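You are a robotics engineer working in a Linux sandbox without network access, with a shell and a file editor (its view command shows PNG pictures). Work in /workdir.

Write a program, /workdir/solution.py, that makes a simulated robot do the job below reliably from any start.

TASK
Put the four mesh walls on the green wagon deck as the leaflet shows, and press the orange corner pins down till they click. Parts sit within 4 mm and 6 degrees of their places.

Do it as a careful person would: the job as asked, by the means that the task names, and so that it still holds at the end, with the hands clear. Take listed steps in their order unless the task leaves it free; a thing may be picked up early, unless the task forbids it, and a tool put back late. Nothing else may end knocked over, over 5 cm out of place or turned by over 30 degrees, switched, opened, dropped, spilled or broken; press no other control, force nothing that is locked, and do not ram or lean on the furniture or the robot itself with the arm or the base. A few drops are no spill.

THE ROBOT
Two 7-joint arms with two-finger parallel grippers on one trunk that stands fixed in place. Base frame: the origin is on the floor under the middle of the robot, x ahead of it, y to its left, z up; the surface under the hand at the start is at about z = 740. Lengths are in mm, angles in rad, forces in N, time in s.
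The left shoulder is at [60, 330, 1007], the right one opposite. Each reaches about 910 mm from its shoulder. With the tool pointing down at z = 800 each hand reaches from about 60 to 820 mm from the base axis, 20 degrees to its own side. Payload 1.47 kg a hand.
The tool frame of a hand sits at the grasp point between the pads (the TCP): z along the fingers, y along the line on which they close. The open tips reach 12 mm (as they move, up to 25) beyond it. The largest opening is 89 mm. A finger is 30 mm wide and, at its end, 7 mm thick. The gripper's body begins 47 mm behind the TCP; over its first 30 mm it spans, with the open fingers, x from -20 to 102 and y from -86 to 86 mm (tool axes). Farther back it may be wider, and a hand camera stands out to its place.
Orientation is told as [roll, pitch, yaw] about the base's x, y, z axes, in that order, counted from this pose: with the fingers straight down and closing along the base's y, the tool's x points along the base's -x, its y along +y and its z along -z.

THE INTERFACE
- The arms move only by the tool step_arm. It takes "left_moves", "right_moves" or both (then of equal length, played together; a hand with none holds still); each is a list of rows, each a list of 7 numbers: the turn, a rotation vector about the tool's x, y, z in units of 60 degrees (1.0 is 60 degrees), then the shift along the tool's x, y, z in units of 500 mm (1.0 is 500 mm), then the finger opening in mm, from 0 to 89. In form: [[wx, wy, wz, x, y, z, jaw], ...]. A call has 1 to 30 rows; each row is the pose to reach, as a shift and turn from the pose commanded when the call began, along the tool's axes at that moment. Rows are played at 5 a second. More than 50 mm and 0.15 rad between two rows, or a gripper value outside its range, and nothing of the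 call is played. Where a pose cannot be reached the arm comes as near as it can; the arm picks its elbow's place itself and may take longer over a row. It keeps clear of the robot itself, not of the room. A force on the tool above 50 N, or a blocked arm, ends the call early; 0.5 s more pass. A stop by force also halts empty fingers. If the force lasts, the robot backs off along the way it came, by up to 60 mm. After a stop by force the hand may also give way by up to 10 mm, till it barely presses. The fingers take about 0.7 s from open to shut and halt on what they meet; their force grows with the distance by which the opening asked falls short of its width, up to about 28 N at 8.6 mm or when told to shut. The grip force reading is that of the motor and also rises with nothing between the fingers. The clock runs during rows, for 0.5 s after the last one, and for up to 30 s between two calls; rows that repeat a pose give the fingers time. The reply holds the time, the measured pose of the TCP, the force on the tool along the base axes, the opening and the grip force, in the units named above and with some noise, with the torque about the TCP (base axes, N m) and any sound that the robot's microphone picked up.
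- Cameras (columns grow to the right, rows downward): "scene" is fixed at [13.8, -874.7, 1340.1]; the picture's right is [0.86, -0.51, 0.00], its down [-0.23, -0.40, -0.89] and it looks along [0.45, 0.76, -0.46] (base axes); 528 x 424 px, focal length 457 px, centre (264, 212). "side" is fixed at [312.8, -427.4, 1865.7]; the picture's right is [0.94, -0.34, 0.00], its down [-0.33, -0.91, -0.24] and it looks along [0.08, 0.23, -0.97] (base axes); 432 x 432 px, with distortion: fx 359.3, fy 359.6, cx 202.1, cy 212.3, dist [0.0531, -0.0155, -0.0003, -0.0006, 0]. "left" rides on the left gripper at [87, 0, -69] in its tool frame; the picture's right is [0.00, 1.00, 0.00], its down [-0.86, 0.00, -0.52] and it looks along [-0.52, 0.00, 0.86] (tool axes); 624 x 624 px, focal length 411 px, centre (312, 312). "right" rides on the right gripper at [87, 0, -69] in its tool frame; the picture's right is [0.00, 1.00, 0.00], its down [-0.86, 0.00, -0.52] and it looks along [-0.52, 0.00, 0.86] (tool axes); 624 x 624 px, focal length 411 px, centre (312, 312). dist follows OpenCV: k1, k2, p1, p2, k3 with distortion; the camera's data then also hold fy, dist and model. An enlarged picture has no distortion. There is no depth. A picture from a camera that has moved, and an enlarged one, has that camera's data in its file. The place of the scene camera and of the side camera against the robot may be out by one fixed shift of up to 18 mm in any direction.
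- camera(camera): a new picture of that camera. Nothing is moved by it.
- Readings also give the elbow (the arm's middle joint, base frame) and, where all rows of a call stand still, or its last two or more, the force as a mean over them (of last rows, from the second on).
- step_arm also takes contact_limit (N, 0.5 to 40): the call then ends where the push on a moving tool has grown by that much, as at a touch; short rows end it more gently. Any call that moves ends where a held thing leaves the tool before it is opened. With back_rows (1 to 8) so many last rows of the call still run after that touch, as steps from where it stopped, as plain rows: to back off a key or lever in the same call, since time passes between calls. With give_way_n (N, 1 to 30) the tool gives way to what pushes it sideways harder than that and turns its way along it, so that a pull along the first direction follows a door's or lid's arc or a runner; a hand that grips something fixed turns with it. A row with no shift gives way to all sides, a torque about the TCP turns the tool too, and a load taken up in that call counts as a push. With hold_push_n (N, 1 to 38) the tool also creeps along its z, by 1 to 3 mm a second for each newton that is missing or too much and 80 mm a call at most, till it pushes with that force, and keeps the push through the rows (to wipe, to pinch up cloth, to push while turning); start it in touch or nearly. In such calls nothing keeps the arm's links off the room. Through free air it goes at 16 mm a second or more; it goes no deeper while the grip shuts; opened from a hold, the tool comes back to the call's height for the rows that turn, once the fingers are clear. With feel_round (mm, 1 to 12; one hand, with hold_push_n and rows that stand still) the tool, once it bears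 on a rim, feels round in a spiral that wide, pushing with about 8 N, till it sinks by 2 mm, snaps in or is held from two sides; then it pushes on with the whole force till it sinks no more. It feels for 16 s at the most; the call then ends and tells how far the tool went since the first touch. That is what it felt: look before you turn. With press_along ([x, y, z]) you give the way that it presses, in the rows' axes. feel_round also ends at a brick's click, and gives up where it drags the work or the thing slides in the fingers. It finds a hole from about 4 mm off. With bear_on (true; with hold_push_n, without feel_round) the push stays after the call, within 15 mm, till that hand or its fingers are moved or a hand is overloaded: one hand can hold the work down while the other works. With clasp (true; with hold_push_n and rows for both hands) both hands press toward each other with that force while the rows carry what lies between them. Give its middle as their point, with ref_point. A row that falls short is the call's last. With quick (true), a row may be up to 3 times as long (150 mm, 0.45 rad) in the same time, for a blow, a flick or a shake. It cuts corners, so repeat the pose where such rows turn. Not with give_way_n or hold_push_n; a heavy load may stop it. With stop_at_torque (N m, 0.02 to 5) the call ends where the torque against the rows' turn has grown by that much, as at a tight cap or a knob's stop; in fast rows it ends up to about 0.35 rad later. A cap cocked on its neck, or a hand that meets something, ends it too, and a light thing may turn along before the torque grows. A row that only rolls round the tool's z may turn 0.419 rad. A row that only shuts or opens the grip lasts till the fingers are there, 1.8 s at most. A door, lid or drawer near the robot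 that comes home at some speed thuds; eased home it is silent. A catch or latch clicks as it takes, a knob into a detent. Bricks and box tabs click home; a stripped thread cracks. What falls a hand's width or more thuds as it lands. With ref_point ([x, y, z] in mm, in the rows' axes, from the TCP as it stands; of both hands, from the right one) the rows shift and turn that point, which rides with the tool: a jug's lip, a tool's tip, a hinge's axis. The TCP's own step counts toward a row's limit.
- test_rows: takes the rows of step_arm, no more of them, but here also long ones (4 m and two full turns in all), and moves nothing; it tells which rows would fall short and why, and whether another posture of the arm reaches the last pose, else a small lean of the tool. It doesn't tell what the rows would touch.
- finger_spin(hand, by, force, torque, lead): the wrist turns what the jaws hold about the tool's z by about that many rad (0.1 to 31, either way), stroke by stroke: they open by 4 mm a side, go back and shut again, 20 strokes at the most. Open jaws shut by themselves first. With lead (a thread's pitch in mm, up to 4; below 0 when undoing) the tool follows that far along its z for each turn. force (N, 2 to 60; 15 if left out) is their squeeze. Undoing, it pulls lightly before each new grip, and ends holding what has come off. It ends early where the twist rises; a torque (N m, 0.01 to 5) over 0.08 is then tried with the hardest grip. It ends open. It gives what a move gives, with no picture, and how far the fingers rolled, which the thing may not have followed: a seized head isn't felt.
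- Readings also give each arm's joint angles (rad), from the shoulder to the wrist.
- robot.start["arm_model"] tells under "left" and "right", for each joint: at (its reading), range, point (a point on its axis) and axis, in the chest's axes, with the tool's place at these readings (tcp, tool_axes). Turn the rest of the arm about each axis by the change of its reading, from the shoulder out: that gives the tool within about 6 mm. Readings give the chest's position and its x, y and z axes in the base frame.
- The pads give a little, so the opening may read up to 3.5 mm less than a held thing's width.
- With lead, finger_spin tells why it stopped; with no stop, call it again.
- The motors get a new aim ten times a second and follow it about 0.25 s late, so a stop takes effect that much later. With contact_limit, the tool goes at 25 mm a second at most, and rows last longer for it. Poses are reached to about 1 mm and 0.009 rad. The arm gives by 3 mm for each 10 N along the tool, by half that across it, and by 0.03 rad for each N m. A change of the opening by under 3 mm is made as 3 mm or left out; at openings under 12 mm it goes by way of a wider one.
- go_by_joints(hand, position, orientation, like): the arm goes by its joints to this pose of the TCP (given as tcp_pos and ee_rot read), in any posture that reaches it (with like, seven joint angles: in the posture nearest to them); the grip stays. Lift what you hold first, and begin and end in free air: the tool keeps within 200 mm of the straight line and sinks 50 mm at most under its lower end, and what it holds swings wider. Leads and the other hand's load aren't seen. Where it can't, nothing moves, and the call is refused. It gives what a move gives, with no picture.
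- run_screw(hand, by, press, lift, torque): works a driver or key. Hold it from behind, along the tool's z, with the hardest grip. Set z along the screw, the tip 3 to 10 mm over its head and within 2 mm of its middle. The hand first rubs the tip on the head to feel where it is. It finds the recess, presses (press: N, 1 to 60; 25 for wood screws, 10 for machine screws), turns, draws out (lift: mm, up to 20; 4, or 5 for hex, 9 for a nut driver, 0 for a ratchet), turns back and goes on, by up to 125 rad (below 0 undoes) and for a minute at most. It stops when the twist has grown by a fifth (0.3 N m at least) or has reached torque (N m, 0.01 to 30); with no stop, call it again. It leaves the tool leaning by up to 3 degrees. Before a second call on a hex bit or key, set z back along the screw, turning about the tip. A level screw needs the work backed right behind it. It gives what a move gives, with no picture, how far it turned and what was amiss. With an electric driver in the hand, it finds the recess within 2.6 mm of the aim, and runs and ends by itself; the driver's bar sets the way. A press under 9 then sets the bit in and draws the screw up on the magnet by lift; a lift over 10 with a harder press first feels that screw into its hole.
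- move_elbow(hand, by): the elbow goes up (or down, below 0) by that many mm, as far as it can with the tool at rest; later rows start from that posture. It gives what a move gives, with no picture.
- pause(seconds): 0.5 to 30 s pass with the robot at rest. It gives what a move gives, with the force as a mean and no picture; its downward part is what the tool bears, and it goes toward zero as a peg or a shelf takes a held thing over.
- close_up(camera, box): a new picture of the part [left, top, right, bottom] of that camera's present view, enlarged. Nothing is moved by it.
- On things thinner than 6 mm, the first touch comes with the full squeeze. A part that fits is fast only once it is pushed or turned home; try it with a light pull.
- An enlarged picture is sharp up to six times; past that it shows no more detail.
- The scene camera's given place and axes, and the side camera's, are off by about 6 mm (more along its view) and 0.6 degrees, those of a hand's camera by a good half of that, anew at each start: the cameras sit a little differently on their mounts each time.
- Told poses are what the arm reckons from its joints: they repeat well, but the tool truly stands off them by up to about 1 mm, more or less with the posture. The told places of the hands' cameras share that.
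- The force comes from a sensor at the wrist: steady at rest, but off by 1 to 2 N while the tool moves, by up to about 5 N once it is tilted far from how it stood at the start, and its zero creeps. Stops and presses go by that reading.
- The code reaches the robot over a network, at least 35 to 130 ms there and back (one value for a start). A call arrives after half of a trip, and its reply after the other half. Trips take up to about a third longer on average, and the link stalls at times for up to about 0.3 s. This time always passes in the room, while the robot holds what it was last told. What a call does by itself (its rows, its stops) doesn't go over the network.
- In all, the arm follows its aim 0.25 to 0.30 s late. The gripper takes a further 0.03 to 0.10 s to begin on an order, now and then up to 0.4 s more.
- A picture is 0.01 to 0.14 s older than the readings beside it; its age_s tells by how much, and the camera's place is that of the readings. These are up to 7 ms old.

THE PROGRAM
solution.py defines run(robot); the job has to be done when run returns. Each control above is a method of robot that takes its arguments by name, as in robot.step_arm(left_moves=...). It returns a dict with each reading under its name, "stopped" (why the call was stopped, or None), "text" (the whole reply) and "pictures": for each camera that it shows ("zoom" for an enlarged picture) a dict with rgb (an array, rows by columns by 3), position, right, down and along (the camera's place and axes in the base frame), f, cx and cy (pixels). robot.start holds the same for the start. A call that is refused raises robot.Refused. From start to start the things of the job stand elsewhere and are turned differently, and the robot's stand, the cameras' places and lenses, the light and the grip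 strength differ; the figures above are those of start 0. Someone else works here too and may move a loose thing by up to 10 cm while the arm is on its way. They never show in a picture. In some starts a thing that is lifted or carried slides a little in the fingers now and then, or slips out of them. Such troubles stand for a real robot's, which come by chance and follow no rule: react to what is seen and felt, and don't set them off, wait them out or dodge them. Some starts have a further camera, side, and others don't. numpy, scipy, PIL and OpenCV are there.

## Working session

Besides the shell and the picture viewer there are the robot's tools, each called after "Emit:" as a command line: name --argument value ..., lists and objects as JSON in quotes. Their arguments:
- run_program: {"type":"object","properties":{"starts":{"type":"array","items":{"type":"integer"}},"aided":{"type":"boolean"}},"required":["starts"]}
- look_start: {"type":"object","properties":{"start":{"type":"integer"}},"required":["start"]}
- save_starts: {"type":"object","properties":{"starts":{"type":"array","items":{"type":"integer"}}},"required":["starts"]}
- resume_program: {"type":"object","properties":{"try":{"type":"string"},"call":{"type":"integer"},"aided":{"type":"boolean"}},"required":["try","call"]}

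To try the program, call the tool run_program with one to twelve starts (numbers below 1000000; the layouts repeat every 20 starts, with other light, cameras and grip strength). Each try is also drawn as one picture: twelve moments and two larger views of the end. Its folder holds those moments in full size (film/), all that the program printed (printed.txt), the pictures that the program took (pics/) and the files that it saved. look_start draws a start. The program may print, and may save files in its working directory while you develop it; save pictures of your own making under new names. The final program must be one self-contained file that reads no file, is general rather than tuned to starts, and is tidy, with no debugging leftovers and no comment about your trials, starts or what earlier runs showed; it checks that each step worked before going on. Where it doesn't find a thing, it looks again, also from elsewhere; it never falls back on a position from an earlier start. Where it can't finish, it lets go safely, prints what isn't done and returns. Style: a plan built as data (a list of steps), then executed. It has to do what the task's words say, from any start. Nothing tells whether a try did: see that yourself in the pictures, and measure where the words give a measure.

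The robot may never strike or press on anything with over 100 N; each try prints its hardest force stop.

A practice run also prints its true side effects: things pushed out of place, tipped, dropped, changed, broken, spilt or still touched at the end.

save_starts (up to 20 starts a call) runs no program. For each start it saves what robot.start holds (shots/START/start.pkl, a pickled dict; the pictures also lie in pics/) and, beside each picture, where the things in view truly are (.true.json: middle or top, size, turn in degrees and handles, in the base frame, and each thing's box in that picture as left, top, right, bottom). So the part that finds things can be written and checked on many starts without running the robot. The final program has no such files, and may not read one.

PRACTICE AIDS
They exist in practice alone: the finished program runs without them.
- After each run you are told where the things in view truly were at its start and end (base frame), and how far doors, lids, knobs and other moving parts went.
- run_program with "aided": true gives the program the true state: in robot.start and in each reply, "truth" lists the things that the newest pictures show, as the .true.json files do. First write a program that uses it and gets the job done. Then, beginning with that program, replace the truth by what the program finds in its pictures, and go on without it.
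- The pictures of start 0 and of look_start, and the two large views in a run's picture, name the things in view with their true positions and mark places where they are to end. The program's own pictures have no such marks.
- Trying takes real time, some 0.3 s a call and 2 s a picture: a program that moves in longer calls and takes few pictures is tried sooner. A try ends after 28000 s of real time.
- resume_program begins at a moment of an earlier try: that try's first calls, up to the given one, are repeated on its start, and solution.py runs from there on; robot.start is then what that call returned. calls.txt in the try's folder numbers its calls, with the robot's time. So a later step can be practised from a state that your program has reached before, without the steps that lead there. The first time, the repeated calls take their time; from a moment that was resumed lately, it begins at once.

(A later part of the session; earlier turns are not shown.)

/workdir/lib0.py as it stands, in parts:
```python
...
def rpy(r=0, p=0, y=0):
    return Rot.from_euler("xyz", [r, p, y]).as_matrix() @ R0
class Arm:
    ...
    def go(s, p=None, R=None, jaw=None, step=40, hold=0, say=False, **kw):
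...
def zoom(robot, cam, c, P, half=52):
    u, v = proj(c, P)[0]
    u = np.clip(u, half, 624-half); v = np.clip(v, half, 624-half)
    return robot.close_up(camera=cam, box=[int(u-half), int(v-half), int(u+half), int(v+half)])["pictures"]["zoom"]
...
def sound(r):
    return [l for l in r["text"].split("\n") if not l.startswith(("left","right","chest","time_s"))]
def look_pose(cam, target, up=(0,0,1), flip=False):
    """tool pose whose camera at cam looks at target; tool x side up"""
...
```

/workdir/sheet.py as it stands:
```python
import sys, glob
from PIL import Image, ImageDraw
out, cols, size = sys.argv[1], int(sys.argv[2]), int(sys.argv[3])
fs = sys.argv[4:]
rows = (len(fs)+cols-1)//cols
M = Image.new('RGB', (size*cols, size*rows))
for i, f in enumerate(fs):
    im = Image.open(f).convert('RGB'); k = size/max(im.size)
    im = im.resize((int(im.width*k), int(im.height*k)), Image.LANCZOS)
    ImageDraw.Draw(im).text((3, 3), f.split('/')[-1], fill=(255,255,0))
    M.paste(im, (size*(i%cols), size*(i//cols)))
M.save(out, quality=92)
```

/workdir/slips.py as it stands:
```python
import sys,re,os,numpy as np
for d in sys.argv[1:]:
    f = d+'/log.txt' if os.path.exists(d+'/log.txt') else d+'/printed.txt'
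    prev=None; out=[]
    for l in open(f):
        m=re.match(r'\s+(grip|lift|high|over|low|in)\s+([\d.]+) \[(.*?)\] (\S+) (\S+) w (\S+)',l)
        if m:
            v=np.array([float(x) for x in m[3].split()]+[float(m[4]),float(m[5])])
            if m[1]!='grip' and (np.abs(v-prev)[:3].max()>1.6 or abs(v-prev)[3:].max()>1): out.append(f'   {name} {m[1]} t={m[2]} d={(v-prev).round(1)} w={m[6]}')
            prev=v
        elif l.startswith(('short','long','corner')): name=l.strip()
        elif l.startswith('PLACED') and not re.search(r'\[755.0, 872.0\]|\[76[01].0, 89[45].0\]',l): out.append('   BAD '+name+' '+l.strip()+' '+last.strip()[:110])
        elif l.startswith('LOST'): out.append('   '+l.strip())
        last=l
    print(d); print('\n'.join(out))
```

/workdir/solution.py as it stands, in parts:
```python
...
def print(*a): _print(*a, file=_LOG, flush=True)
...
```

Emit:
run_program --starts '[7,8,9,10,11,12,13,14,15,16,17,18]' --aided true

```text
start 7: the program ran to its end; ended at 236 s after 159 calls; force stops 0; side effects: none; picture: runs/008_start7/film.png
truly, at the start (base frame, mm): short mesh end middle [369.0, 285.0, 811.0], turned 0.0 degrees; long mesh side middle [551.0, 220.0, 811.0], turned -90.0 degrees; short mesh end middle [369.0, -285.0, 811.0], turned 0.0 degrees; long mesh side middle [551.0, -220.0, 811.0], turned -90.0 degrees; corner pin middle [308.0, 365.0, 819.0], turned -90.0 degrees; corner pin middle [398.0, 365.0, 819.0], turned -90.0 degrees; corner pin middle [308.0, -365.0, 819.0], turned -90.0 degrees; corner pin middle [398.0, -365.0, 819.0], turned -90.0 degrees; wagon deck middle [374.0, 0.0, 762.0], turned -90.0 degrees; wagon bed kit board middle [403.0, 0.0, 768.0], turned -90.0 degrees
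truly, at the end (base frame, mm): short mesh end middle [373.0, 200.0, 813.0], turned 0.0 degrees; long mesh side middle [489.0, 0.0, 814.0], turned -90.0 degrees; short mesh end middle [375.0, -200.0, 813.0], turned 0.0 degrees; long mesh side middle [259.0, 0.0, 813.0], turned -90.0 degrees; corner pin middle [259.0, 200.0, 827.0], turned -79.0 degrees; corner pin middle [489.0, 200.0, 827.0], turned -75.0 degrees; corner pin middle [259.0, -200.0, 827.0], turned -90.0 degrees; corner pin middle [489.0, -200.0, 827.0], turned -90.0 degrees

start 8: the program ran to its end; ended at 219 s after 158 calls; force stops 0; side effects: none; picture: runs/008_start8/film.png
truly, at the start (base frame, mm): short mesh end middle [419.0, 285.0, 811.0], turned 0.0 degrees; long mesh side middle [601.0, 220.0, 811.0], turned -90.0 degrees; short mesh end middle [419.0, -285.0, 811.0], turned 0.0 degrees; long mesh side middle [601.0, -220.0, 811.0], turned -90.0 degrees; corner pin middle [358.0, 365.0, 819.0], turned -90.0 degrees; corner pin middle [448.0, 365.0, 819.0], turned -90.0 degrees; corner pin middle [358.0, -365.0, 819.0], turned -90.0 degrees; corner pin middle [448.0, -365.0, 819.0], turned -90.0 degrees; wagon deck middle [424.0, 0.0, 762.0], turned -90.0 degrees; wagon bed kit board middle [453.0, 0.0, 768.0], turned -90.0 degrees
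truly, at the end (base frame, mm): short mesh end middle [424.0, 200.0, 813.0], turned 0.0 degrees; long mesh side middle [539.0, 0.0, 814.0], turned -90.0 degrees; short mesh end middle [424.0, -200.0, 813.0], turned 0.0 degrees; long mesh side middle [309.0, 0.0, 813.0], turned -90.0 degrees; corner pin middle [309.0, 200.0, 828.0], turned -91.0 degrees; corner pin middle [539.0, 200.0, 827.0], turned -90.0 degrees; corner pin middle [309.0, -200.0, 827.0], turned -90.0 degrees; corner pin middle [539.0, -200.0, 827.0], turned -90.0 degrees

start 9: the program ran to its end; ended at 238 s after 159 calls; force stops 0; side effects: none; picture: runs/008_start9/film.png
truly, at the start (base frame, mm): short mesh end middle [369.0, 185.0, 811.0], turned 0.0 degrees; long mesh side middle [551.0, 120.0, 811.0], turned -90.0 degrees; short mesh end middle [369.0, -385.0, 811.0], turned 0.0 degrees; long mesh side middle [551.0, -320.0, 811.0], turned -90.0 degrees; corner pin middle [308.0, 265.0, 819.0], turned -90.0 degrees; corner pin middle [398.0, 265.0, 819.0], turned -90.0 degrees; corner pin middle [308.0, -465.0, 819.0], turned -90.0 degrees; corner pin middle [398.0, -465.0, 819.0], turned -90.0 degrees; wagon deck middle [374.0, -100.0, 762.0], turned -90.0 degrees; wagon bed kit board middle [403.0, -100.0, 768.0], turned -90.0 degrees
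truly, at the end (base frame, mm): short mesh end middle [374.0, 100.0, 813.0], turned 0.0 degrees; long mesh side middle [259.0, -100.0, 813.0], turned -90.0 degrees; short mesh end middle [375.0, -300.0, 813.0], turned 0.0 degrees; long mesh side middle [489.0, -100.0, 813.0], turned -90.0 degrees; corner pin middle [259.0, 100.0, 827.0], turned -90.0 degrees; corner pin middle [489.0, 100.0, 827.0], turned -91.0 degrees; corner pin middle [259.0, -300.0, 828.0], turned -90.0 degrees; corner pin middle [489.0, -300.0, 827.0], turned -91.0 degrees; wagon deck middle [374.0, -100.0, 762.0], turned -90.0 degrees; wagon bed kit board middle [403.0, -100.0, 768.0], turned -90.0 degrees

start 10: the program ran to its end; ended at 226 s after 158 calls; force stops 0; side effects: none; picture: runs/008_start10/film.png
truly, at the start (base frame, mm): short mesh end middle [369.0, 385.0, 811.0], turned 0.0 degrees; long mesh side middle [551.0, 320.0, 811.0], turned -90.0 degrees; short mesh end middle [369.0, -185.0, 811.0], turned 0.0 degrees; long mesh side middle [551.0, -120.0, 811.0], turned -90.0 degrees; corner pin middle [308.0, 465.0, 819.0], turned -90.0 degrees; corner pin middle [398.0, 465.0, 819.0], turned -90.0 degrees; corner pin middle [308.0, -265.0, 819.0], turned -90.0 degrees; corner pin middle [398.0, -265.0, 819.0], turned -90.0 degrees; wagon deck middle [374.0, 100.0, 762.0], turned -90.0 degrees; wagon bed kit board middle [403.0, 100.0, 768.0], turned -90.0 degrees
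truly, at the end (base frame, mm): short mesh end middle [374.0, 300.0, 813.0], turned 0.0 degrees; long mesh side middle [489.0, 100.0, 814.0], turned -90.0 degrees; short mesh end middle [375.0, -100.0, 813.0], turned 0.0 degrees; long mesh side middle [259.0, 100.0, 813.0], turned -90.0 degrees; corner pin middle [259.0, 300.0, 828.0], turned -101.0 degrees; corner pin middle [489.0, 300.0, 827.0], turned -79.0 degrees; corner pin middle [259.0, -100.0, 827.0], turned -90.0 degrees; corner pin middle [489.0, -100.0, 827.0], turned -90.0 degrees; wagon deck middle [374.0, 100.0, 762.0], turned -90.0 degrees; wagon bed kit board middle [403.0, 100.0, 768.0], turned -90.0 degrees

start 11: the program ran to its end; ended at 226 s after 158 calls; force stops 0; side effects: none; picture: runs/008_start11/film.png
truly, at the start (base frame, mm): short mesh end middle [369.0, 185.0, 811.0], turned 0.0 degrees; long mesh side middle [551.0, 120.0, 811.0], turned -90.0 degrees; short mesh end middle [369.0, -385.0, 811.0], turned 0.0 degrees; long mesh side middle [551.0, -320.0, 811.0], turned -90.0 degrees; corner pin middle [308.0, 265.0, 819.0], turned -90.0 degrees; corner pin middle [398.0, 265.0, 819.0], turned -90.0 degrees; corner pin middle [308.0, -465.0, 819.0], turned -90.0 degrees; corner pin middle [398.0, -465.0, 819.0], turned -90.0 degrees; wagon deck middle [374.0, -100.0, 762.0], turned -90.0 degrees; wagon bed kit board middle [403.0, -100.0, 768.0], turned -90.0 degrees
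truly, at the end (base frame, mm): short mesh end middle [374.0, 100.0, 813.0], turned 0.0 degrees; long mesh side middle [259.0, -100.0, 813.0], turned -90.0 degrees; short mesh end middle [374.0, -300.0, 813.0], turned 0.0 degrees; long mesh side middle [489.0, -100.0, 814.0], turned -90.0 degrees; corner pin middle [259.0, 100.0, 828.0], turned -91.0 degrees; corner pin middle [489.0, 100.0, 827.0], turned -91.0 degrees; corner pin middle [259.0, -300.0, 827.0], turned -91.0 degrees; corner pin middle [489.0, -300.0, 827.0], turned -90.0 degrees; wagon deck middle [374.0, -100.0, 762.0], turned -90.0 degrees; wagon bed kit board middle [403.0, -100.0, 768.0], turned -90.0 degrees

start 12: the program ran to its end; ended at 77 s after 45 calls; force stops 0; side effects: none; picture: runs/008_start12/film.png
truly, at the start (base frame, mm): short mesh end middle [369.0, 335.0, 811.0], turned 0.0 degrees; long mesh side middle [551.0, 270.0, 811.0], turned -90.0 degrees; short mesh end middle [369.0, -235.0, 811.0], turned 0.0 degrees; long mesh side middle [551.0, -170.0, 811.0], turned -90.0 degrees; corner pin middle [308.0, 415.0, 819.0], turned -90.0 degrees; corner pin middle [398.0, 415.0, 819.0], turned -90.0 degrees; corner pin middle [308.0, -315.0, 819.0], turned -90.0 degrees; corner pin middle [398.0, -315.0, 819.0], turned -90.0 degrees; wagon deck middle [374.0, 50.0, 762.0], turned -90.0 degrees; wagon bed kit board middle [403.0, 50.0, 768.0], turned -90.0 degrees
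truly, at the end (base frame, mm): short mesh end middle [374.0, 250.0, 813.0], turned 0.0 degrees; long mesh side middle [551.0, 271.0, 812.0], turned -90.0 degrees; short mesh end middle [375.0, -150.0, 813.0], turned 0.0 degrees; long mesh side middle [259.0, 51.0, 813.0], turned -90.0 degrees; corner pin middle [308.0, 415.0, 819.0], turned -90.0 degrees; corner pin middle [398.0, 415.0, 819.0], turned -90.0 degrees; corner pin middle [308.0, -315.0, 819.0], turned -90.0 degrees; corner pin middle [398.0, -315.0, 819.0], turned -90.0 degrees; wagon bed kit board middle [403.0, 50.0, 768.0], turned -90.0 degrees; wagon deck middle [374.0, 50.0, 762.0], turned -90.0 degrees

start 13: the program ran to its end; ended at 52 s after 32 calls; force stops 0; side effects: none; picture: runs/008_start13/film.png
truly, at the start (base frame, mm): short mesh end middle [369.0, 335.0, 811.0], turned 0.0 degrees; long mesh side middle [551.0, 270.0, 811.0], turned -90.0 degrees; short mesh end middle [369.0, -235.0, 811.0], turned 0.0 degrees; long mesh side middle [551.0, -170.0, 811.0], turned -90.0 degrees; corner pin middle [308.0, 415.0, 819.0], turned -90.0 degrees; corner pin middle [398.0, 415.0, 819.0], turned -90.0 degrees; corner pin middle [308.0, -315.0, 819.0], turned -90.0 degrees; corner pin middle [398.0, -315.0, 819.0], turned -90.0 degrees; wagon deck middle [374.0, 50.0, 762.0], turned -90.0 degrees; wagon bed kit board middle [403.0, 50.0, 768.0], turned -90.0 degrees
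truly, at the end (base frame, mm): short mesh end middle [374.0, 250.0, 813.0], turned 0.0 degrees; long mesh side middle [551.0, 270.0, 811.0], turned -90.0 degrees; short mesh end middle [375.0, -150.0, 813.0], turned 0.0 degrees; long mesh side middle [551.0, -170.0, 811.0], turned -90.0 degrees; corner pin middle [308.0, 415.0, 819.0], turned -90.0 degrees; corner pin middle [398.0, 415.0, 819.0], turned -90.0 degrees; corner pin middle [308.0, -315.0, 819.0], turned -90.0 degrees; corner pin middle [398.0, -315.0, 819.0], turned -90.0 degrees; wagon bed kit board middle [403.0, 50.0, 768.0], turned -90.0 degrees; wagon deck middle [374.0, 50.0, 762.0], turned -90.0 degrees; wagon bed leaflet middle [831.0, 125.0, 873.0], turned -80.0 degrees

start 14: the program ran to its end; ended at 233 s after 159 calls; force stops 0; side effects: none; picture: runs/008_start14/film.png
truly, at the start (base frame, mm): short mesh end middle [469.0, 335.0, 811.0], turned 0.0 degrees; long mesh side middle [651.0, 270.0, 811.0], turned -90.0 degrees; short mesh end middle [469.0, -235.0, 811.0], turned 0.0 degrees; long mesh side middle [651.0, -170.0, 811.0], turned -90.0 degrees; corner pin middle [408.0, 415.0, 819.0], turned -90.0 degrees; corner pin middle [498.0, 415.0, 819.0], turned -90.0 degrees; corner pin middle [408.0, -315.0, 819.0], turned -90.0 degrees; corner pin middle [498.0, -315.0, 819.0], turned -90.0 degrees; wagon deck middle [474.0, 50.0, 762.0], turned -90.0 degrees; wagon bed kit board middle [503.0, 50.0, 768.0], turned -90.0 degrees
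truly, at the end (base frame, mm): short mesh end middle [474.0, 250.0, 813.0], turned 0.0 degrees; long mesh side middle [589.0, 50.0, 813.0], turned -90.0 degrees; short mesh end middle [474.0, -150.0, 813.0], turned 0.0 degrees; long mesh side middle [359.0, 50.0, 813.0], turned -90.0 degrees; corner pin middle [359.0, 250.0, 827.0], turned -90.0 degrees; corner pin middle [589.0, 250.0, 827.0], turned -91.0 degrees; corner pin middle [359.0, -150.0, 827.0], turned -90.0 degrees; corner pin middle [589.0, -150.0, 828.0], turned -79.0 degrees

start 15: the program ran to its end; ended at 223 s after 157 calls; force stops 0; side effects: none; picture: runs/008_start15/film.png
truly, at the start (base frame, mm): short mesh end middle [369.0, 285.0, 811.0], turned 0.0 degrees; long mesh side middle [551.0, 220.0, 811.0], turned -90.0 degrees; short mesh end middle [369.0, -285.0, 811.0], turned 0.0 degrees; long mesh side middle [551.0, -220.0, 811.0], turned -90.0 degrees; corner pin middle [308.0, 365.0, 819.0], turned -90.0 degrees; corner pin middle [398.0, 365.0, 819.0], turned -90.0 degrees; corner pin middle [308.0, -365.0, 819.0], turned -90.0 degrees; corner pin middle [398.0, -365.0, 819.0], turned -90.0 degrees; wagon deck middle [374.0, 0.0, 762.0], turned -90.0 degrees; wagon bed kit board middle [403.0, 0.0, 768.0], turned -90.0 degrees
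truly, at the end (base frame, mm): short mesh end middle [374.0, 200.0, 813.0], turned 0.0 degrees; long mesh side middle [489.0, 0.0, 814.0], turned -90.0 degrees; short mesh end middle [375.0, -200.0, 813.0], turned 0.0 degrees; long mesh side middle [259.0, 0.0, 813.0], turned -90.0 degrees; corner pin middle [259.0, 200.0, 827.0], turned -90.0 degrees; corner pin middle [489.0, 200.0, 828.0], turned -90.0 degrees; corner pin middle [259.0, -200.0, 827.0], turned -90.0 degrees; corner pin middle [489.0, -200.0, 827.0], turned -90.0 degrees

start 16: the program ran to its end; ended at 34 s after 20 calls; force stops 0; side effects: none; picture: runs/008_start16/film.png
truly, at the start (base frame, mm): short mesh end middle [469.0, 235.0, 811.0], turned 0.0 degrees; long mesh side middle [651.0, 170.0, 811.0], turned -90.0 degrees; short mesh end middle [469.0, -335.0, 811.0], turned 0.0 degrees; long mesh side middle [651.0, -270.0, 811.0], turned -90.0 degrees; corner pin middle [408.0, 315.0, 819.0], turned -90.0 degrees; corner pin middle [498.0, 315.0, 819.0], turned -90.0 degrees; corner pin middle [408.0, -415.0, 819.0], turned -90.0 degrees; corner pin middle [498.0, -415.0, 819.0], turned -90.0 degrees; wagon deck middle [474.0, -50.0, 762.0], turned -90.0 degrees; wagon bed kit board middle [503.0, -50.0, 768.0], turned -90.0 degrees
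truly, at the end (base frame, mm): short mesh end middle [474.0, 150.0, 813.0], turned 0.0 degrees; long mesh side middle [651.0, 170.0, 811.0], turned -90.0 degrees; short mesh end middle [469.0, -335.0, 811.0], turned 0.0 degrees; long mesh side middle [651.0, -270.0, 811.0], turned -90.0 degrees; corner pin middle [408.0, 315.0, 819.0], turned -90.0 degrees; corner pin middle [498.0, 315.0, 819.0], turned -90.0 degrees; corner pin middle [408.0, -415.0, 819.0], turned -90.0 degrees; corner pin middle [498.0, -415.0, 819.0], turned -90.0 degrees; wagon deck middle [474.0, -50.0, 762.0], turned -90.0 degrees; wagon bed kit board middle [503.0, -50.0, 768.0], turned -90.0 degrees

start 17: the program ran to its end; ended at 231 s after 159 calls; force stops 0; side effects: none; picture: runs/008_start17/film.png
truly, at the start (base frame, mm): short mesh end middle [419.0, 335.0, 811.0], turned 0.0 degrees; long mesh side middle [601.0, 270.0, 811.0], turned -90.0 degrees; short mesh end middle [419.0, -235.0, 811.0], turned 0.0 degrees; long mesh side middle [601.0, -170.0, 811.0], turned -90.0 degrees; corner pin middle [358.0, 415.0, 819.0], turned -90.0 degrees; corner pin middle [448.0, 415.0, 819.0], turned -90.0 degrees; corner pin middle [358.0, -315.0, 819.0], turned -90.0 degrees; corner pin middle [448.0, -315.0, 819.0], turned -90.0 degrees; wagon deck middle [424.0, 50.0, 762.0], turned -90.0 degrees; wagon bed kit board middle [453.0, 50.0, 768.0], turned -90.0 degrees
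truly, at the end (base frame, mm): short mesh end middle [424.0, 250.0, 813.0], turned 0.0 degrees; long mesh side middle [539.0, 50.0, 813.0], turned -90.0 degrees; short mesh end middle [424.0, -150.0, 813.0], turned 0.0 degrees; long mesh side middle [309.0, 50.0, 813.0], turned -90.0 degrees; corner pin middle [309.0, 250.0, 827.0], turned -90.0 degrees; corner pin middle [539.0, 250.0, 827.0], turned -90.0 degrees; corner pin middle [309.0, -150.0, 827.0], turned -90.0 degrees; corner pin middle [539.0, -150.0, 827.0], turned -90.0 degrees

start 18: the program ran to its end; ended at 200 s after 124 calls; force stops 1, the hardest at 51 N; side effects: wg pin on the floor; picture: runs/008_start18/film.png
truly, at the start (base frame, mm): short mesh end middle [369.0, 235.0, 811.0], turned 0.0 degrees; long mesh side middle [551.0, 170.0, 811.0], turned -90.0 degrees; short mesh end middle [369.0, -335.0, 811.0], turned 0.0 degrees; long mesh side middle [551.0, -270.0, 811.0], turned -90.0 degrees; corner pin middle [308.0, 315.0, 819.0], turned -90.0 degrees; corner pin middle [398.0, 315.0, 819.0], turned -90.0 degrees; corner pin middle [308.0, -415.0, 819.0], turned -90.0 degrees; corner pin middle [398.0, -415.0, 819.0], turned -90.0 degrees; wagon deck middle [374.0, -50.0, 762.0], turned -90.0 degrees; wagon bed kit board middle [403.0, -50.0, 768.0], turned -90.0 degrees
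truly, at the end (base frame, mm): short mesh end middle [374.0, 150.0, 813.0], turned 0.0 degrees; long mesh side middle [259.0, -50.0, 813.0], turned -90.0 degrees; short mesh end middle [375.0, -250.0, 813.0], turned 0.0 degrees; long mesh side middle [489.0, -50.0, 813.0], turned -90.0 degrees; corner pin middle [280.0, 179.0, 7.0], turned -179.0 degrees; corner pin middle [489.0, 150.0, 886.0], turned -90.0 degrees; corner pin middle [259.0, -250.0, 891.0], turned -90.0 degrees; corner pin middle [489.0, -250.0, 890.0], turned -90.0 degrees
```

```bash
cd /workdir; ls runs/008_start7; python3 slips.py runs/008_*
```

```text
calls.txt
film
film.png
log.txt
pics
printed.txt
solution.py
runs/008_start10
   short mesh end 1 lift t=13.3 d=[  0.2  -0.4 -26.8   0.    0. ] w=12.0
   long mesh side 1 over t=75.7 d=[ 0.1  0.  -5.1  0.   0. ] w=11.6
   corner pin 1 lift t=92.4 d=[-0.2 -0.2 -0.4 -6.   0. ] w=20.0
   corner pin 1 in t=135.1 d=[ 0.3  0.  -0.1  8.   0. ] w=19.6
runs/008_start11

runs/008_start12
   short mesh end -1 low t=34.8 d=[-0.8 -0.5 -4.   0.   0. ] w=11.6
   long mesh side 1 high t=75.4 d=[  -0.9    1.6 -140.     0.     1. ] w=0.0
   LOST []
runs/008_start13
   long mesh side -1 lift t=50.2 d=[ -0.2  -0.3 -37.4   0.    0. ] w=0.0
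   LOST []
runs/008_start14
   corner pin -1 over t=207.6 d=[-0.2  0.1 -0.6 11.   0. ] w=19.5
runs/008_start15

runs/008_start16
   short mesh end -1 lift t=32.3 d=[ -0.3  -0.3 -38.6   0.    0. ] w=0.0
   LOST []
runs/008_start17

runs/008_start18
   BAD long mesh side 1 PLACED [ 2. -3. 51.] -91.0 3 [754.0, 893.0] low  58.2 [  0.2   1.  -51.5] -91.0 1 w 11.6 f [ 0.1 -0.1 -4. ] []
   corner pin 1 low t=101.7 d=[-12.9   1.4   1.9  -4.   12. ] w=20.0
   BAD corner pin 1 PLACED [139. 165.  47.] -90.0 0 [752.0, 885.0] [0, 0, 0, 0, 0, 0, 0, 0, 0, 10, 23, 36, 1] ['stops so far: 1, the hardest at 51 N', 'stopped in row 2 (left ha
   BAD corner pin 1 PLACED [  0.   0. 114.] -90.0 0 [820.0, 953.0] [2] ['stops so far: 1, the hardest at 51 N'] [488.6 149.8 977.3]
   BAD corner pin -1 PLACED [  0.   0. 118.] -90.0 0 [824.0, 957.0] [7] ['stops so far: 1, the hardest at 51 N'] [ 260.1 -248.7  981.9]
   BAD corner pin -1 PLACED [  0.   0. 118.] -90.0 1 [823.0, 957.0] [7] ['stops so far: 1, the hardest at 51 N'] [ 491.  -250.   981.2]
runs/008_start7
   long mesh side 1 over t=80.1 d=[-0.5  0.4 -6.8  0.   0. ] w=11.8
   corner pin 1 high t=98.4 d=[0.4 0.1 0.2 9.  0. ] w=19.8
   corner pin 1 in t=141.1 d=[-0.5  1.   0.2 12.   0. ] w=19.8
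runs/008_start8

runs/008_start9
```

```bash
cd /workdir
sed -n 13,40p runs/008_start18/log.txt | cut -c1-200; sed -n 1,8p runs/008_start10/log.txt | cut -c1-200; tail -5 runs/008_start12/log.txt | cut -c1-250;  tail -4 runs/008_start13/log.txt | cut -c1-250; tail -4 runs/008_start16/log.txt | cut -c1-250
```

```text
   low  36.9 [  1.    0.1 -50.8] 0.0 0 w 11.6 f [ 0.   0.  -2.5] []
PLACED [ 1.  0. 41.] 0.0 0 [755.0, 872.0]
long mesh side 1
   grip 50.5 [  0.7   0.8 -50.7] -90.0 0 w 11.6 f [1.  0.  0.2] []
   lift 51.9 [  0.2   1.2 -50.8] -91.0 0 w 11.6 f [ 0.   0.1 -4. ] []
   high 53.1 [  0.8   1.2 -51.3] -90.0 1 w 11.6 f [ 0.5  0.1 -4. ] []
   over 55.8 [  0.7   1.6 -51. ] -91.0 1 w 11.6 f [ 0.4  0.1 -3.9] []
   low  58.2 [  0.2   1.  -51.5] -91.0 1 w 11.6 f [ 0.1 -0.1 -4. ] []
PLACED [ 2. -3. 51.] -91.0 3 [754.0, 893.0]
long mesh side -1
   grip 73.7 [  1.1  -0.1 -49.7] -90.0 1 w 11.6 f [ 0.7 -0.1  0.2] []
   lift 75.1 [ -0.1   0.  -50. ] -90.0 0 w 11.6 f [ 0.   0.  -4.1] []
   high 76.5 [  0.   -0.5 -50.8] -90.0 0 w 11.6 f [ 0.2 -0.5 -3.6] []
   over 78.3 [  0.4  -0.1 -50.9] -90.0 0 w 11.6 f [ 0.5 -0.3 -3.9] []
   low  80.8 [ -0.2   0.1 -50.1] -90.0 0 w 11.6 f [ 0.  0. -4.] []
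PLACED [ 0.  0. 41.] -90.0 0 [755.0, 872.0]
corner pin 1
   grip 94.9 [  1.2   0.  -73.6] -90.0 1 w 20.0 f [0.4 0.3 0.2] []
   lift 96.6 [  0.6   0.  -73.8] -90.0 1 w 20.0 f [ 0.5 -0.1 -0.6] []
   high 97.8 [  0.7  -0.8 -74.3] -90.0 1 w 20.0 f [ 0.   0.4 -0.2] []
   over 99.6 [  1.3  -0.2 -73.5] -90.0 1 w 20.0 f [ 0.2  0.  -0.3] []
   low  101.7 [-11.6   1.2 -71.6] -94.0 13 w 20.0 f [-0.3  0.  -0.1] []
   in   104.3 [-11.1   2.1 -71.3] -94.0 13 w 20.0 f [ 0.4 -0.1 -0.1] []
left t 124.4 want [255.6 151.1 872. ] err [ 5.5 -2.1 24.4] rot [-0.004 -0.007  0.002] f [-0.2  0.   1.9] [0.02 0.08 0.  ] w 0.0 stopped in row 2 (left hand): the force on the tool passed its limit at 
   [0, 0, 0, 0, 0, 0, 0, 0, 0, 10, 23, 36, 1] ['stops so far: 1, the hardest at 51 N', 'stopped in row 2 (left hand): the force on the tool passed its limit at 51 N (the readings are from after the st
PLACED [139. 165.  47.] -90.0 0 [752.0, 885.0]
corner pin 1
   grip 132.5 [  0.9  -0.7 -71.6] -90.0 0 w 20.0 f [0.3 0.  0.2] ['stops so far: 1, the hardest at 51 N']
short mesh end 1
   grip 11.9 [  0.1  -0.1 -49.9] 0.0 0 w 11.6 f [-0.5 -0.1  0.1] []
   lift 13.3 [  0.3  -0.5 -76.7] 0.0 0 w 12.0 f [ 0.   0.3 -2.9] []
   high 14.5 [  0.4   0.2 -76.9] 0.0 0 w 12.0 f [ 0.6  0.  -2.8] []
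   over 15.7 [  1.    0.2 -76.6] 0.0 0 w 12.0 f [-0.3  0.  -2.4] []
   low  18.1 [  0.1   0.  -76.4] 0.0 0 w 12.0 f [-0.3  0.  -2.4] []
PLACED [ 1.  0. 41.] 0.0 0 [755.0, 872.0]
short mesh end -1
   grip 72.9 [  0.2  -0.8 -50.3] -90.0 0 w 11.6 f [0.  0.1 0.5] []
   lift 74.3 [  0.9  -0.8 -50.6] -90.0 0 w 11.6 f [ 0.2  0.1 -4. ] []
left t 75.4 want [ 551.  270. 1010.] err [ 0.   0.2 -7.4] rot [ 0.005 -0.002  0.001] f [-0.1  0.   0.3] [ 0.   -0.02  0.  ] w 0.0 stopped in row 3 (left hand): the held thing left the tool; the commanded pose is now the measured one
   high 75.4 [   0.     0.8 -190.6] -90.0 1 w 0.0 f [-0.1  0.   0.3] stopped in row 3 (left hand): the held thing left the tool; 
LOST []
   grip 48.6 [ -0.2   0.5 -51.6] -90.0 0 w 11.6 f [-0.2 -0.2  0. ] []
right t 50.2 want [ 551. -170.  900.] err [ 0.4 -0.2  1. ] rot [0.002 0.    0.004] f [ 0.1  0.  -0.1] [0.   0.01 0.01] w 0.0 stopped in row 4 (right hand): the held thing left the tool; the commanded pose is now the measured one
   lift 50.2 [ -0.4   0.2 -89. ] -90.0 0 w 0.0 f [ 0.1  0.  -0.1] stopped in row 4 (right hand): the held thing left the tool;
LOST []
   grip 30.7 [ -0.1   0.2 -49.6] 0.0 0 w 11.7 f [-0.8 -0.6 -0.1] []
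right t 32.3 want [ 469. -335.  900.] err [0.4 0.1 0.2] rot [-0.002 -0.001 -0.   ] f [-0.3 -0.2 -0.1] [ 0.03 -0.05 -0.01] w 0.0 stopped in row 4 (right hand): the held thing left the tool; the commanded pose is now the measured one
   lift 32.3 [ -0.4  -0.1 -88.2] 0.0 0 w 0.0 f [-0.3 -0.2 -0.1] stopped in row 4 (right hand): the held thing left the tool;
LOST []
```

View /workdir/runs/008_start18/film.png

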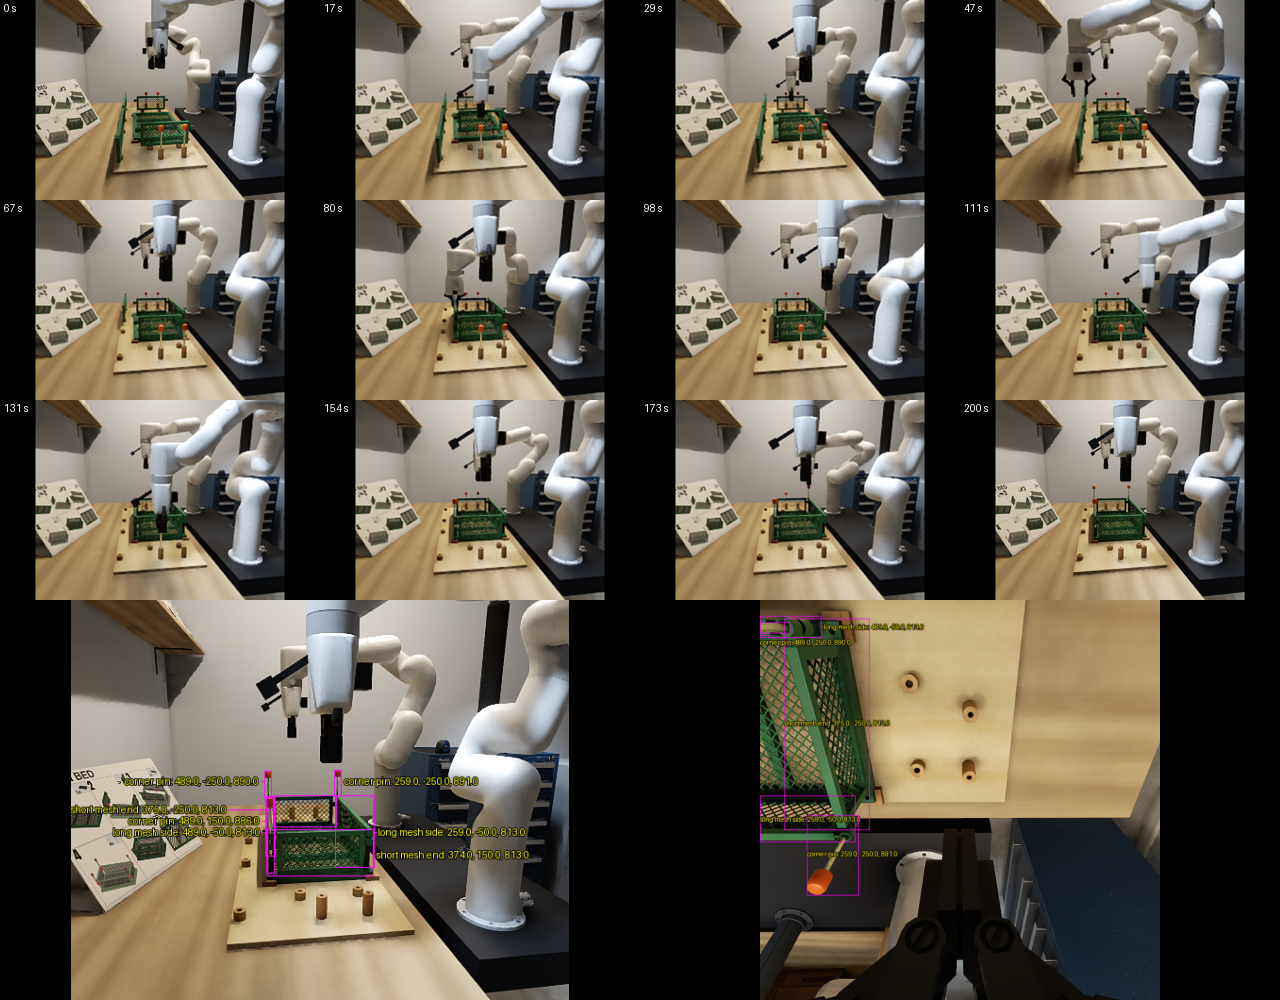

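```bash
cd /workdir
awk '$2>102 && $2<128' runs/007_start1/calls.txt | tr '\n' ';'; python3 -c "
import pickle,numpy as np
from lib0 import *
for i in range(20):
    s=pickle.load(open(f'shots/{i}/start.pkl','rb')); o=[]
    for h in ('left','right'):
        c=s['pictures'][h]; R=np.array(s['chest axes']).T@np.array(s['arm_model'][h]['tool_axes']).T
        o.append(((R.T@(c['position']-s[h+'_tcp_pos'])).round(1),(R.T@c['along']).round(4),'dist' in c))
    if i<5 or o[0][2] or o[1][2]: print(i,o)
"; python3 sheet.py v/a.jpg 3 624 runs/004_start4/pics/{075_left,082_left,103_left}.png
```

```text
59 103.4 s step_arm;60 104.8 s step_arm;61 105.6 s step_arm;62 107.0 s step_arm;63 108.8 s step_arm;64 110.0 s step_arm;65 111.0 s step_arm;66 112.0 s step_arm;67 113.1 s step_arm;68 114.1 s step_arm;69 115.1 s step_arm;70 116.1 s step_arm;71 117.1 s step_arm;72 118.1 s step_arm;73 119.2 s step_arm;74 120.2 s step_arm;75 121.2 s step_arm;76 122.2 s step_arm;77 123.4 s step_arm;78 125.3 s step_arm;79 126.7 s step_arm;0 [(array([ 86.3,  -0.1, -69.7]), array([-0.517, -0.001,  0.856]), False), (array([ 86.3,  -0.8, -69.5]), array([-0.517, -0.001,  0.856]), False)]
1 [(array([ 86.6,  -0.4, -69.7]), array([-0.517,  0.   ,  0.856]), False), (array([ 86.7,  -0.7, -69.3]), array([-0.517,  0.   ,  0.856]), False)]
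2 [(array([ 86.4,  -0.1, -69.6]), array([-0.517,  0.001,  0.856]), False), (array([ 85.8,  -0.4, -69.4]), array([-0.517,  0.001,  0.856]), False)]
3 [(array([ 86.4,   0.1, -69.7]), array([-0.517,  0.   ,  0.856]), False), (array([ 85.4,  -0.1, -69.7]), array([-0.517,  0.   ,  0.856]), False)]
4 [(array([ 86.9,   0.1, -69.7]), array([-0.518,  0.001,  0.855]), False), (array([ 87.3,   0.2, -69.7]), array([-0.518,  0.   ,  0.855]), False)]
```

View /workdir/v/a.jpg

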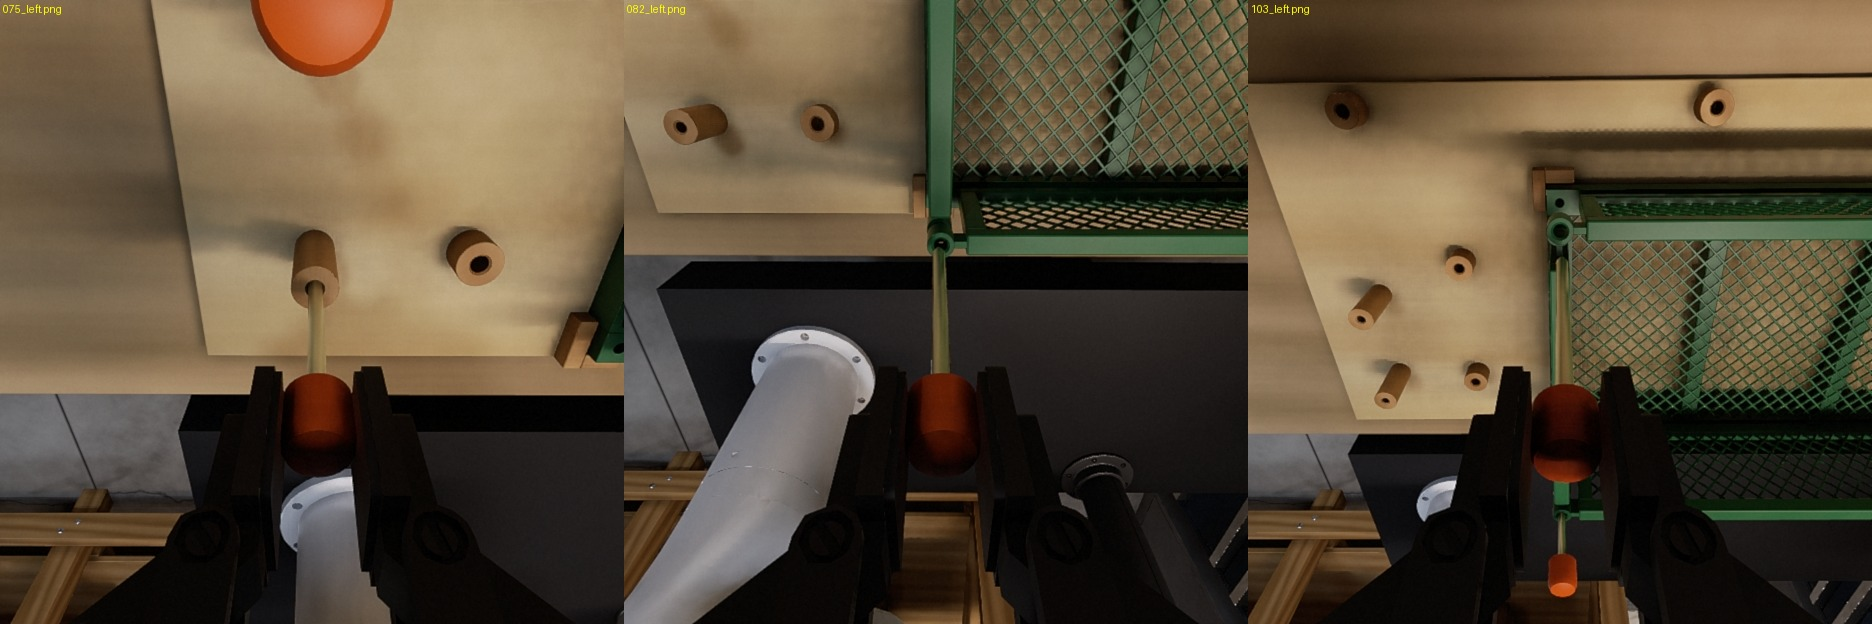

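```bash
cd /workdir; cat lib0.py > solution.py; cat >> solution.py <<'EOF'
def run(robot):
    L, R = Arm(robot,"left"), Arm(robot,"right"); R.jaw = 89
    H = np.array([309,100,772.])
    R1 = rpy(0,0,np.pi)
    p, M = look_pose(H+[235,-235,300], H+[0,0,40])
    R.go([*p[:2],1060], M); R.go(p, M, hold=1)
    c = robot.camera(camera="right")["pictures"]["right"]
    def st(tag, r): print(tag, L.p, L.f, L.t, Rot.from_matrix(L.R@R1.T).as_rotvec(), sound(r))
    zoom(robot,"right",c,H+[0,0,10]); zoom(robot,"right",c,H+[0,0,100])
    for k in range(3):
        e = H[:2] - L.p[:2]
        r = L.go([*(L.cp[:2]+e), L.cp[2]-6], R1 @ L.R.T @ L.cR, hold=1); st("down", r)
        zoom(robot,"right",c,H+[0,0,10])
        if L.f[2]>26: break
    base = L.cp.copy()
    for d in ([2,0],[0,2],[-2,0],[0,-2],[0,0]):
        r = L.go(base+[*d,0], hold=1); st(d, r)
    zoom(robot,"right",c,H+[0,0,10])
EOF
```

```text
(no output)
```

Emit:
resume_program --try "runs/007_start1" --call 73

```text
start 1: the program ran to its end; ended at 133 s after 15 calls; force stops 0; side effects: wg pin is still touched; picture: runs/009_start1/film.png
truly, at the start (base frame, mm): short mesh end middle [419.0, 185.0, 811.0], turned 0.0 degrees; long mesh side middle [601.0, 120.0, 811.0], turned -90.0 degrees; short mesh end middle [419.0, -385.0, 811.0], turned 0.0 degrees; long mesh side middle [601.0, -320.0, 811.0], turned -90.0 degrees; corner pin middle [358.0, 265.0, 819.0], turned -90.0 degrees; corner pin middle [448.0, 265.0, 819.0], turned -90.0 degrees; corner pin middle [358.0, -465.0, 819.0], turned -90.0 degrees; corner pin middle [448.0, -465.0, 819.0], turned -90.0 degrees; wagon deck middle [424.0, -100.0, 762.0], turned -90.0 degrees; wagon bed kit board middle [453.0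, -100.0, 768.0], turned -90.0 degrees
truly, at the end (base frame, mm): short mesh end middle [425.0, 100.0, 813.0], turned 0.0 degrees; long mesh side middle [309.0, -100.0, 813.0], turned -90.0 degrees; short mesh end middle [425.0, -300.0, 813.0], turned 0.0 degrees; long mesh side middle [539.0, -100.0, 813.0], turned -90.0 degrees; corner pin middle [310.0, 100.0, 833.0], turned -91.0 degrees; corner pin middle [448.0, 265.0, 819.0], turned -90.0 degrees; corner pin middle [358.0, -465.0, 819.0], turned -90.0 degrees; corner pin middle [448.0, -465.0, 819.0], turned -90.0 degrees; wagon deck middle [424.0, -100.0, 762.0], turned -90.0 degrees; wagon bed kit board middle [453.0, -100.0, 768.0], turned -90.0 degrees; wagon bed leaflet middle [897.0, -210.0, 873.0], turned -97.0 degrees
down [308.6  99.6 927. ] [-4.3  0.3 19.9] [-0.01  0.06  0.02] [-0.001 -0.002  0.006] []
down [307.6 100.2 924. ] [-8.5  4.  26.2] [0.03 0.17 0.  ] [ 0.     0.002 -0.007] []
[2, 0] [308.  100.2 924. ] [-12.9   3.2  27.5] [ 0.    0.25 -0.01] [ 0.     0.007 -0.009] []
[0, 2] [307.9 100.3 923.9] [-10.6  -0.7  25.4] [-0.08  0.19 -0.06] [-0.003  0.    -0.007] []
[-2, 0] [307.5 100.2 923.9] [-6.1  4.3 25.2] [0.01 0.08 0.03] [-0.    -0.005 -0.002] []
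[0, -2] [307.5  99.9 923.9] [-8.7  8.  27.2] [0.11 0.11 0.03] [ 0.005 -0.002  0.   ] []
[0, 0] [307.6 100.  923.9] [-10.6   4.7  26.7] [ 0.02  0.16 -0.01] [ 0.002 -0.    -0.004] []
```

```bash
cd /workdir; d=$(ls -d runs/* | tail -1); python3 sheet.py v/a.jpg 4 480 $(ls $d/pics/*zoom.png | tail -7)
```

```text
(no output)
```

View /workdir/v/a.jpg

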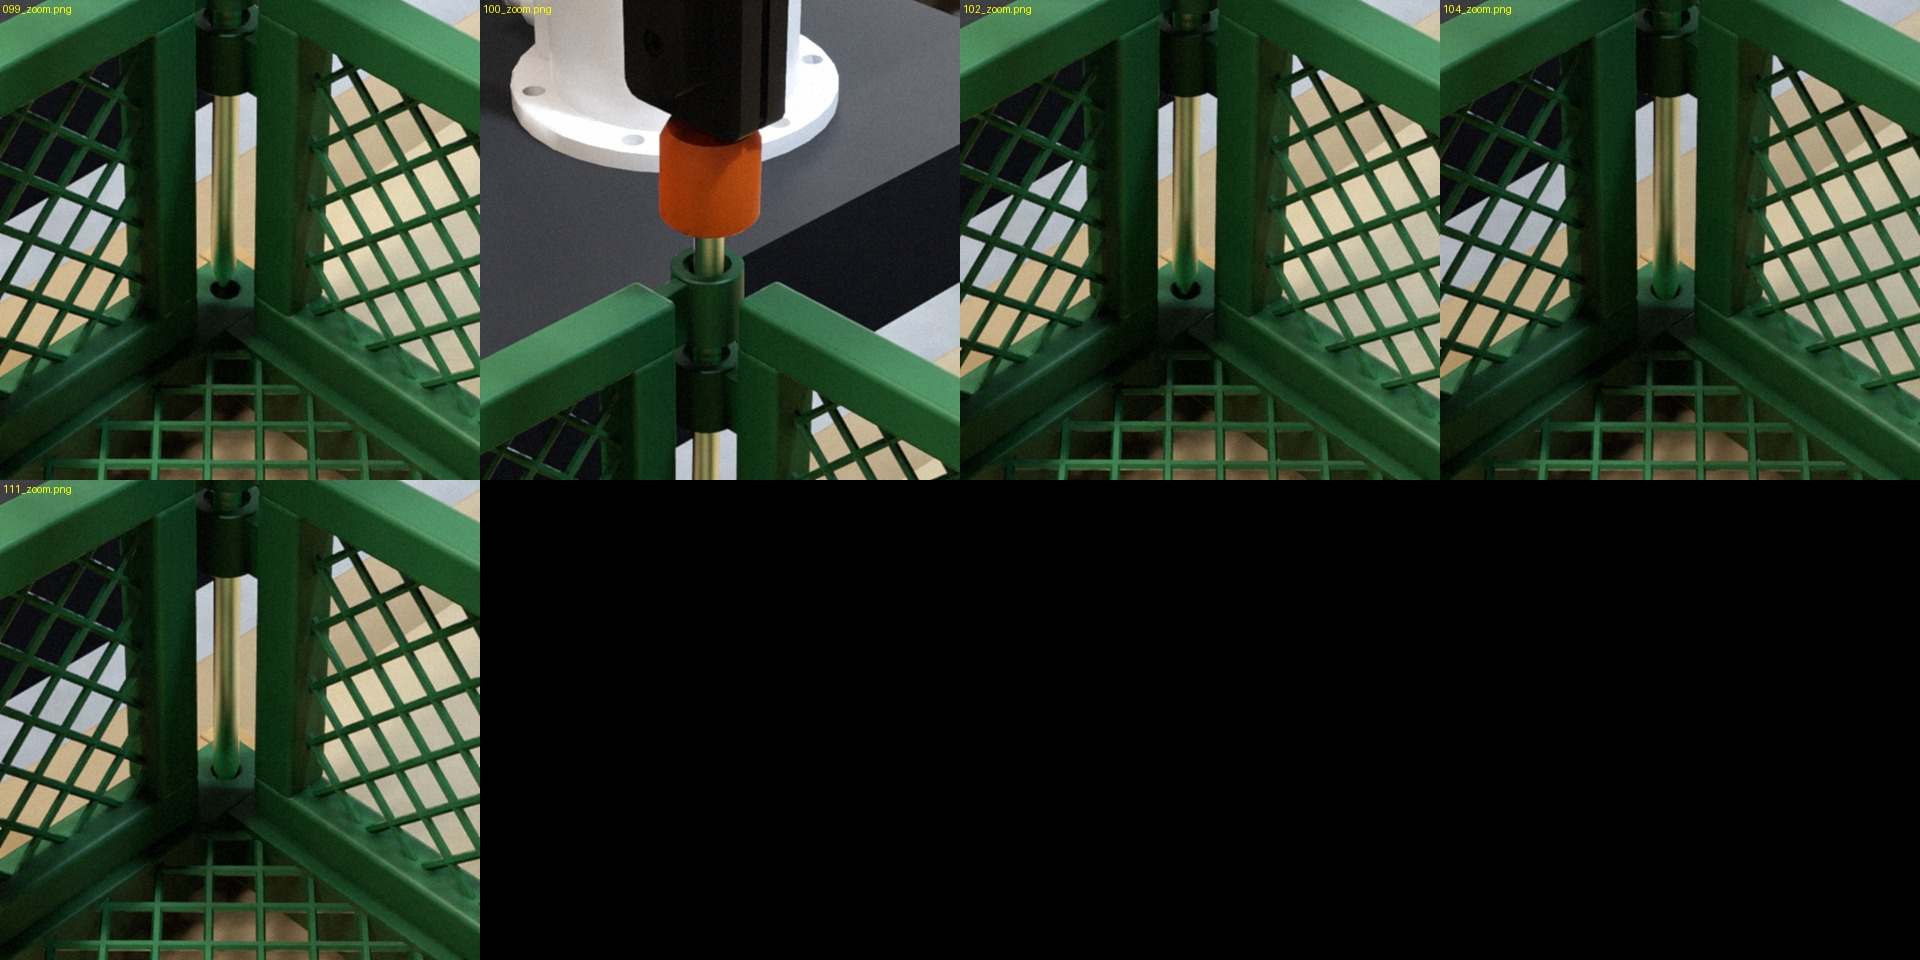

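```bash
cd /workdir; cat lib0.py > solution.py; cat >> solution.py <<'EOF'
def run(robot):
    L = Arm(robot,"left")
    R1 = rpy(0,0,np.pi)
    def st(tag, r): print(tag, L.p, L.f, L.t, Rot.from_matrix(L.R@R1.T).as_rotvec(), sound(r))
    for k in range(8):
        dz = -np.clip((34-L.f[2])*0.4, 0, 3)
        r = L.go([*(L.cp[:2]+0.4*L.f[:2]), L.cp[2]+dz], hold=1); st("down", r)
        if sound(r): break
EOF
```

```text
(no output)
```

Emit:
resume_program --try "runs/007_start1" --call 75

```text
start 1: the program ran to its end; ended at 122 s after 1 calls; force stops 0; side effects: wg pin is still touched; picture: runs/010_start1/film.png
truly, at the start (base frame, mm): short mesh end middle [419.0, 185.0, 811.0], turned 0.0 degrees; long mesh side middle [601.0, 120.0, 811.0], turned -90.0 degrees; short mesh end middle [419.0, -385.0, 811.0], turned 0.0 degrees; long mesh side middle [601.0, -320.0, 811.0], turned -90.0 degrees; corner pin middle [358.0, 265.0, 819.0], turned -90.0 degrees; corner pin middle [448.0, 265.0, 819.0], turned -90.0 degrees; corner pin middle [358.0, -465.0, 819.0], turned -90.0 degrees; corner pin middle [448.0, -465.0, 819.0], turned -90.0 degrees; wagon deck middle [424.0, -100.0, 762.0], turned -90.0 degrees; wagon bed kit board middle [453.0, -100.0, 768.0], turned -90.0 degrees
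truly, at the end (base frame, mm): short mesh end middle [424.0, 100.0, 813.0], turned 0.0 degrees; long mesh side middle [309.0, -100.0, 813.0], turned -90.0 degrees; short mesh end middle [425.0, -300.0, 813.0], turned 0.0 degrees; long mesh side middle [539.0, -100.0, 813.0], turned -90.0 degrees; corner pin middle [309.0, 100.0, 827.0], turned -91.0 degrees; corner pin middle [448.0, 265.0, 819.0], turned -90.0 degrees; corner pin middle [358.0, -465.0, 819.0], turned -90.0 degrees; corner pin middle [448.0, -465.0, 819.0], turned -90.0 degrees; wagon deck middle [424.0, -100.0, 762.0], turned -90.0 degrees; wagon bed kit board middle [453.0, -100.0, 768.0], turned -90.0 degrees
down [306.1 101.8 917.2] [-0.7  0.5 16.1] [-0.07 -0.02  0.03] [ 0.003 -0.002 -0.005] ['heard: snap']
```

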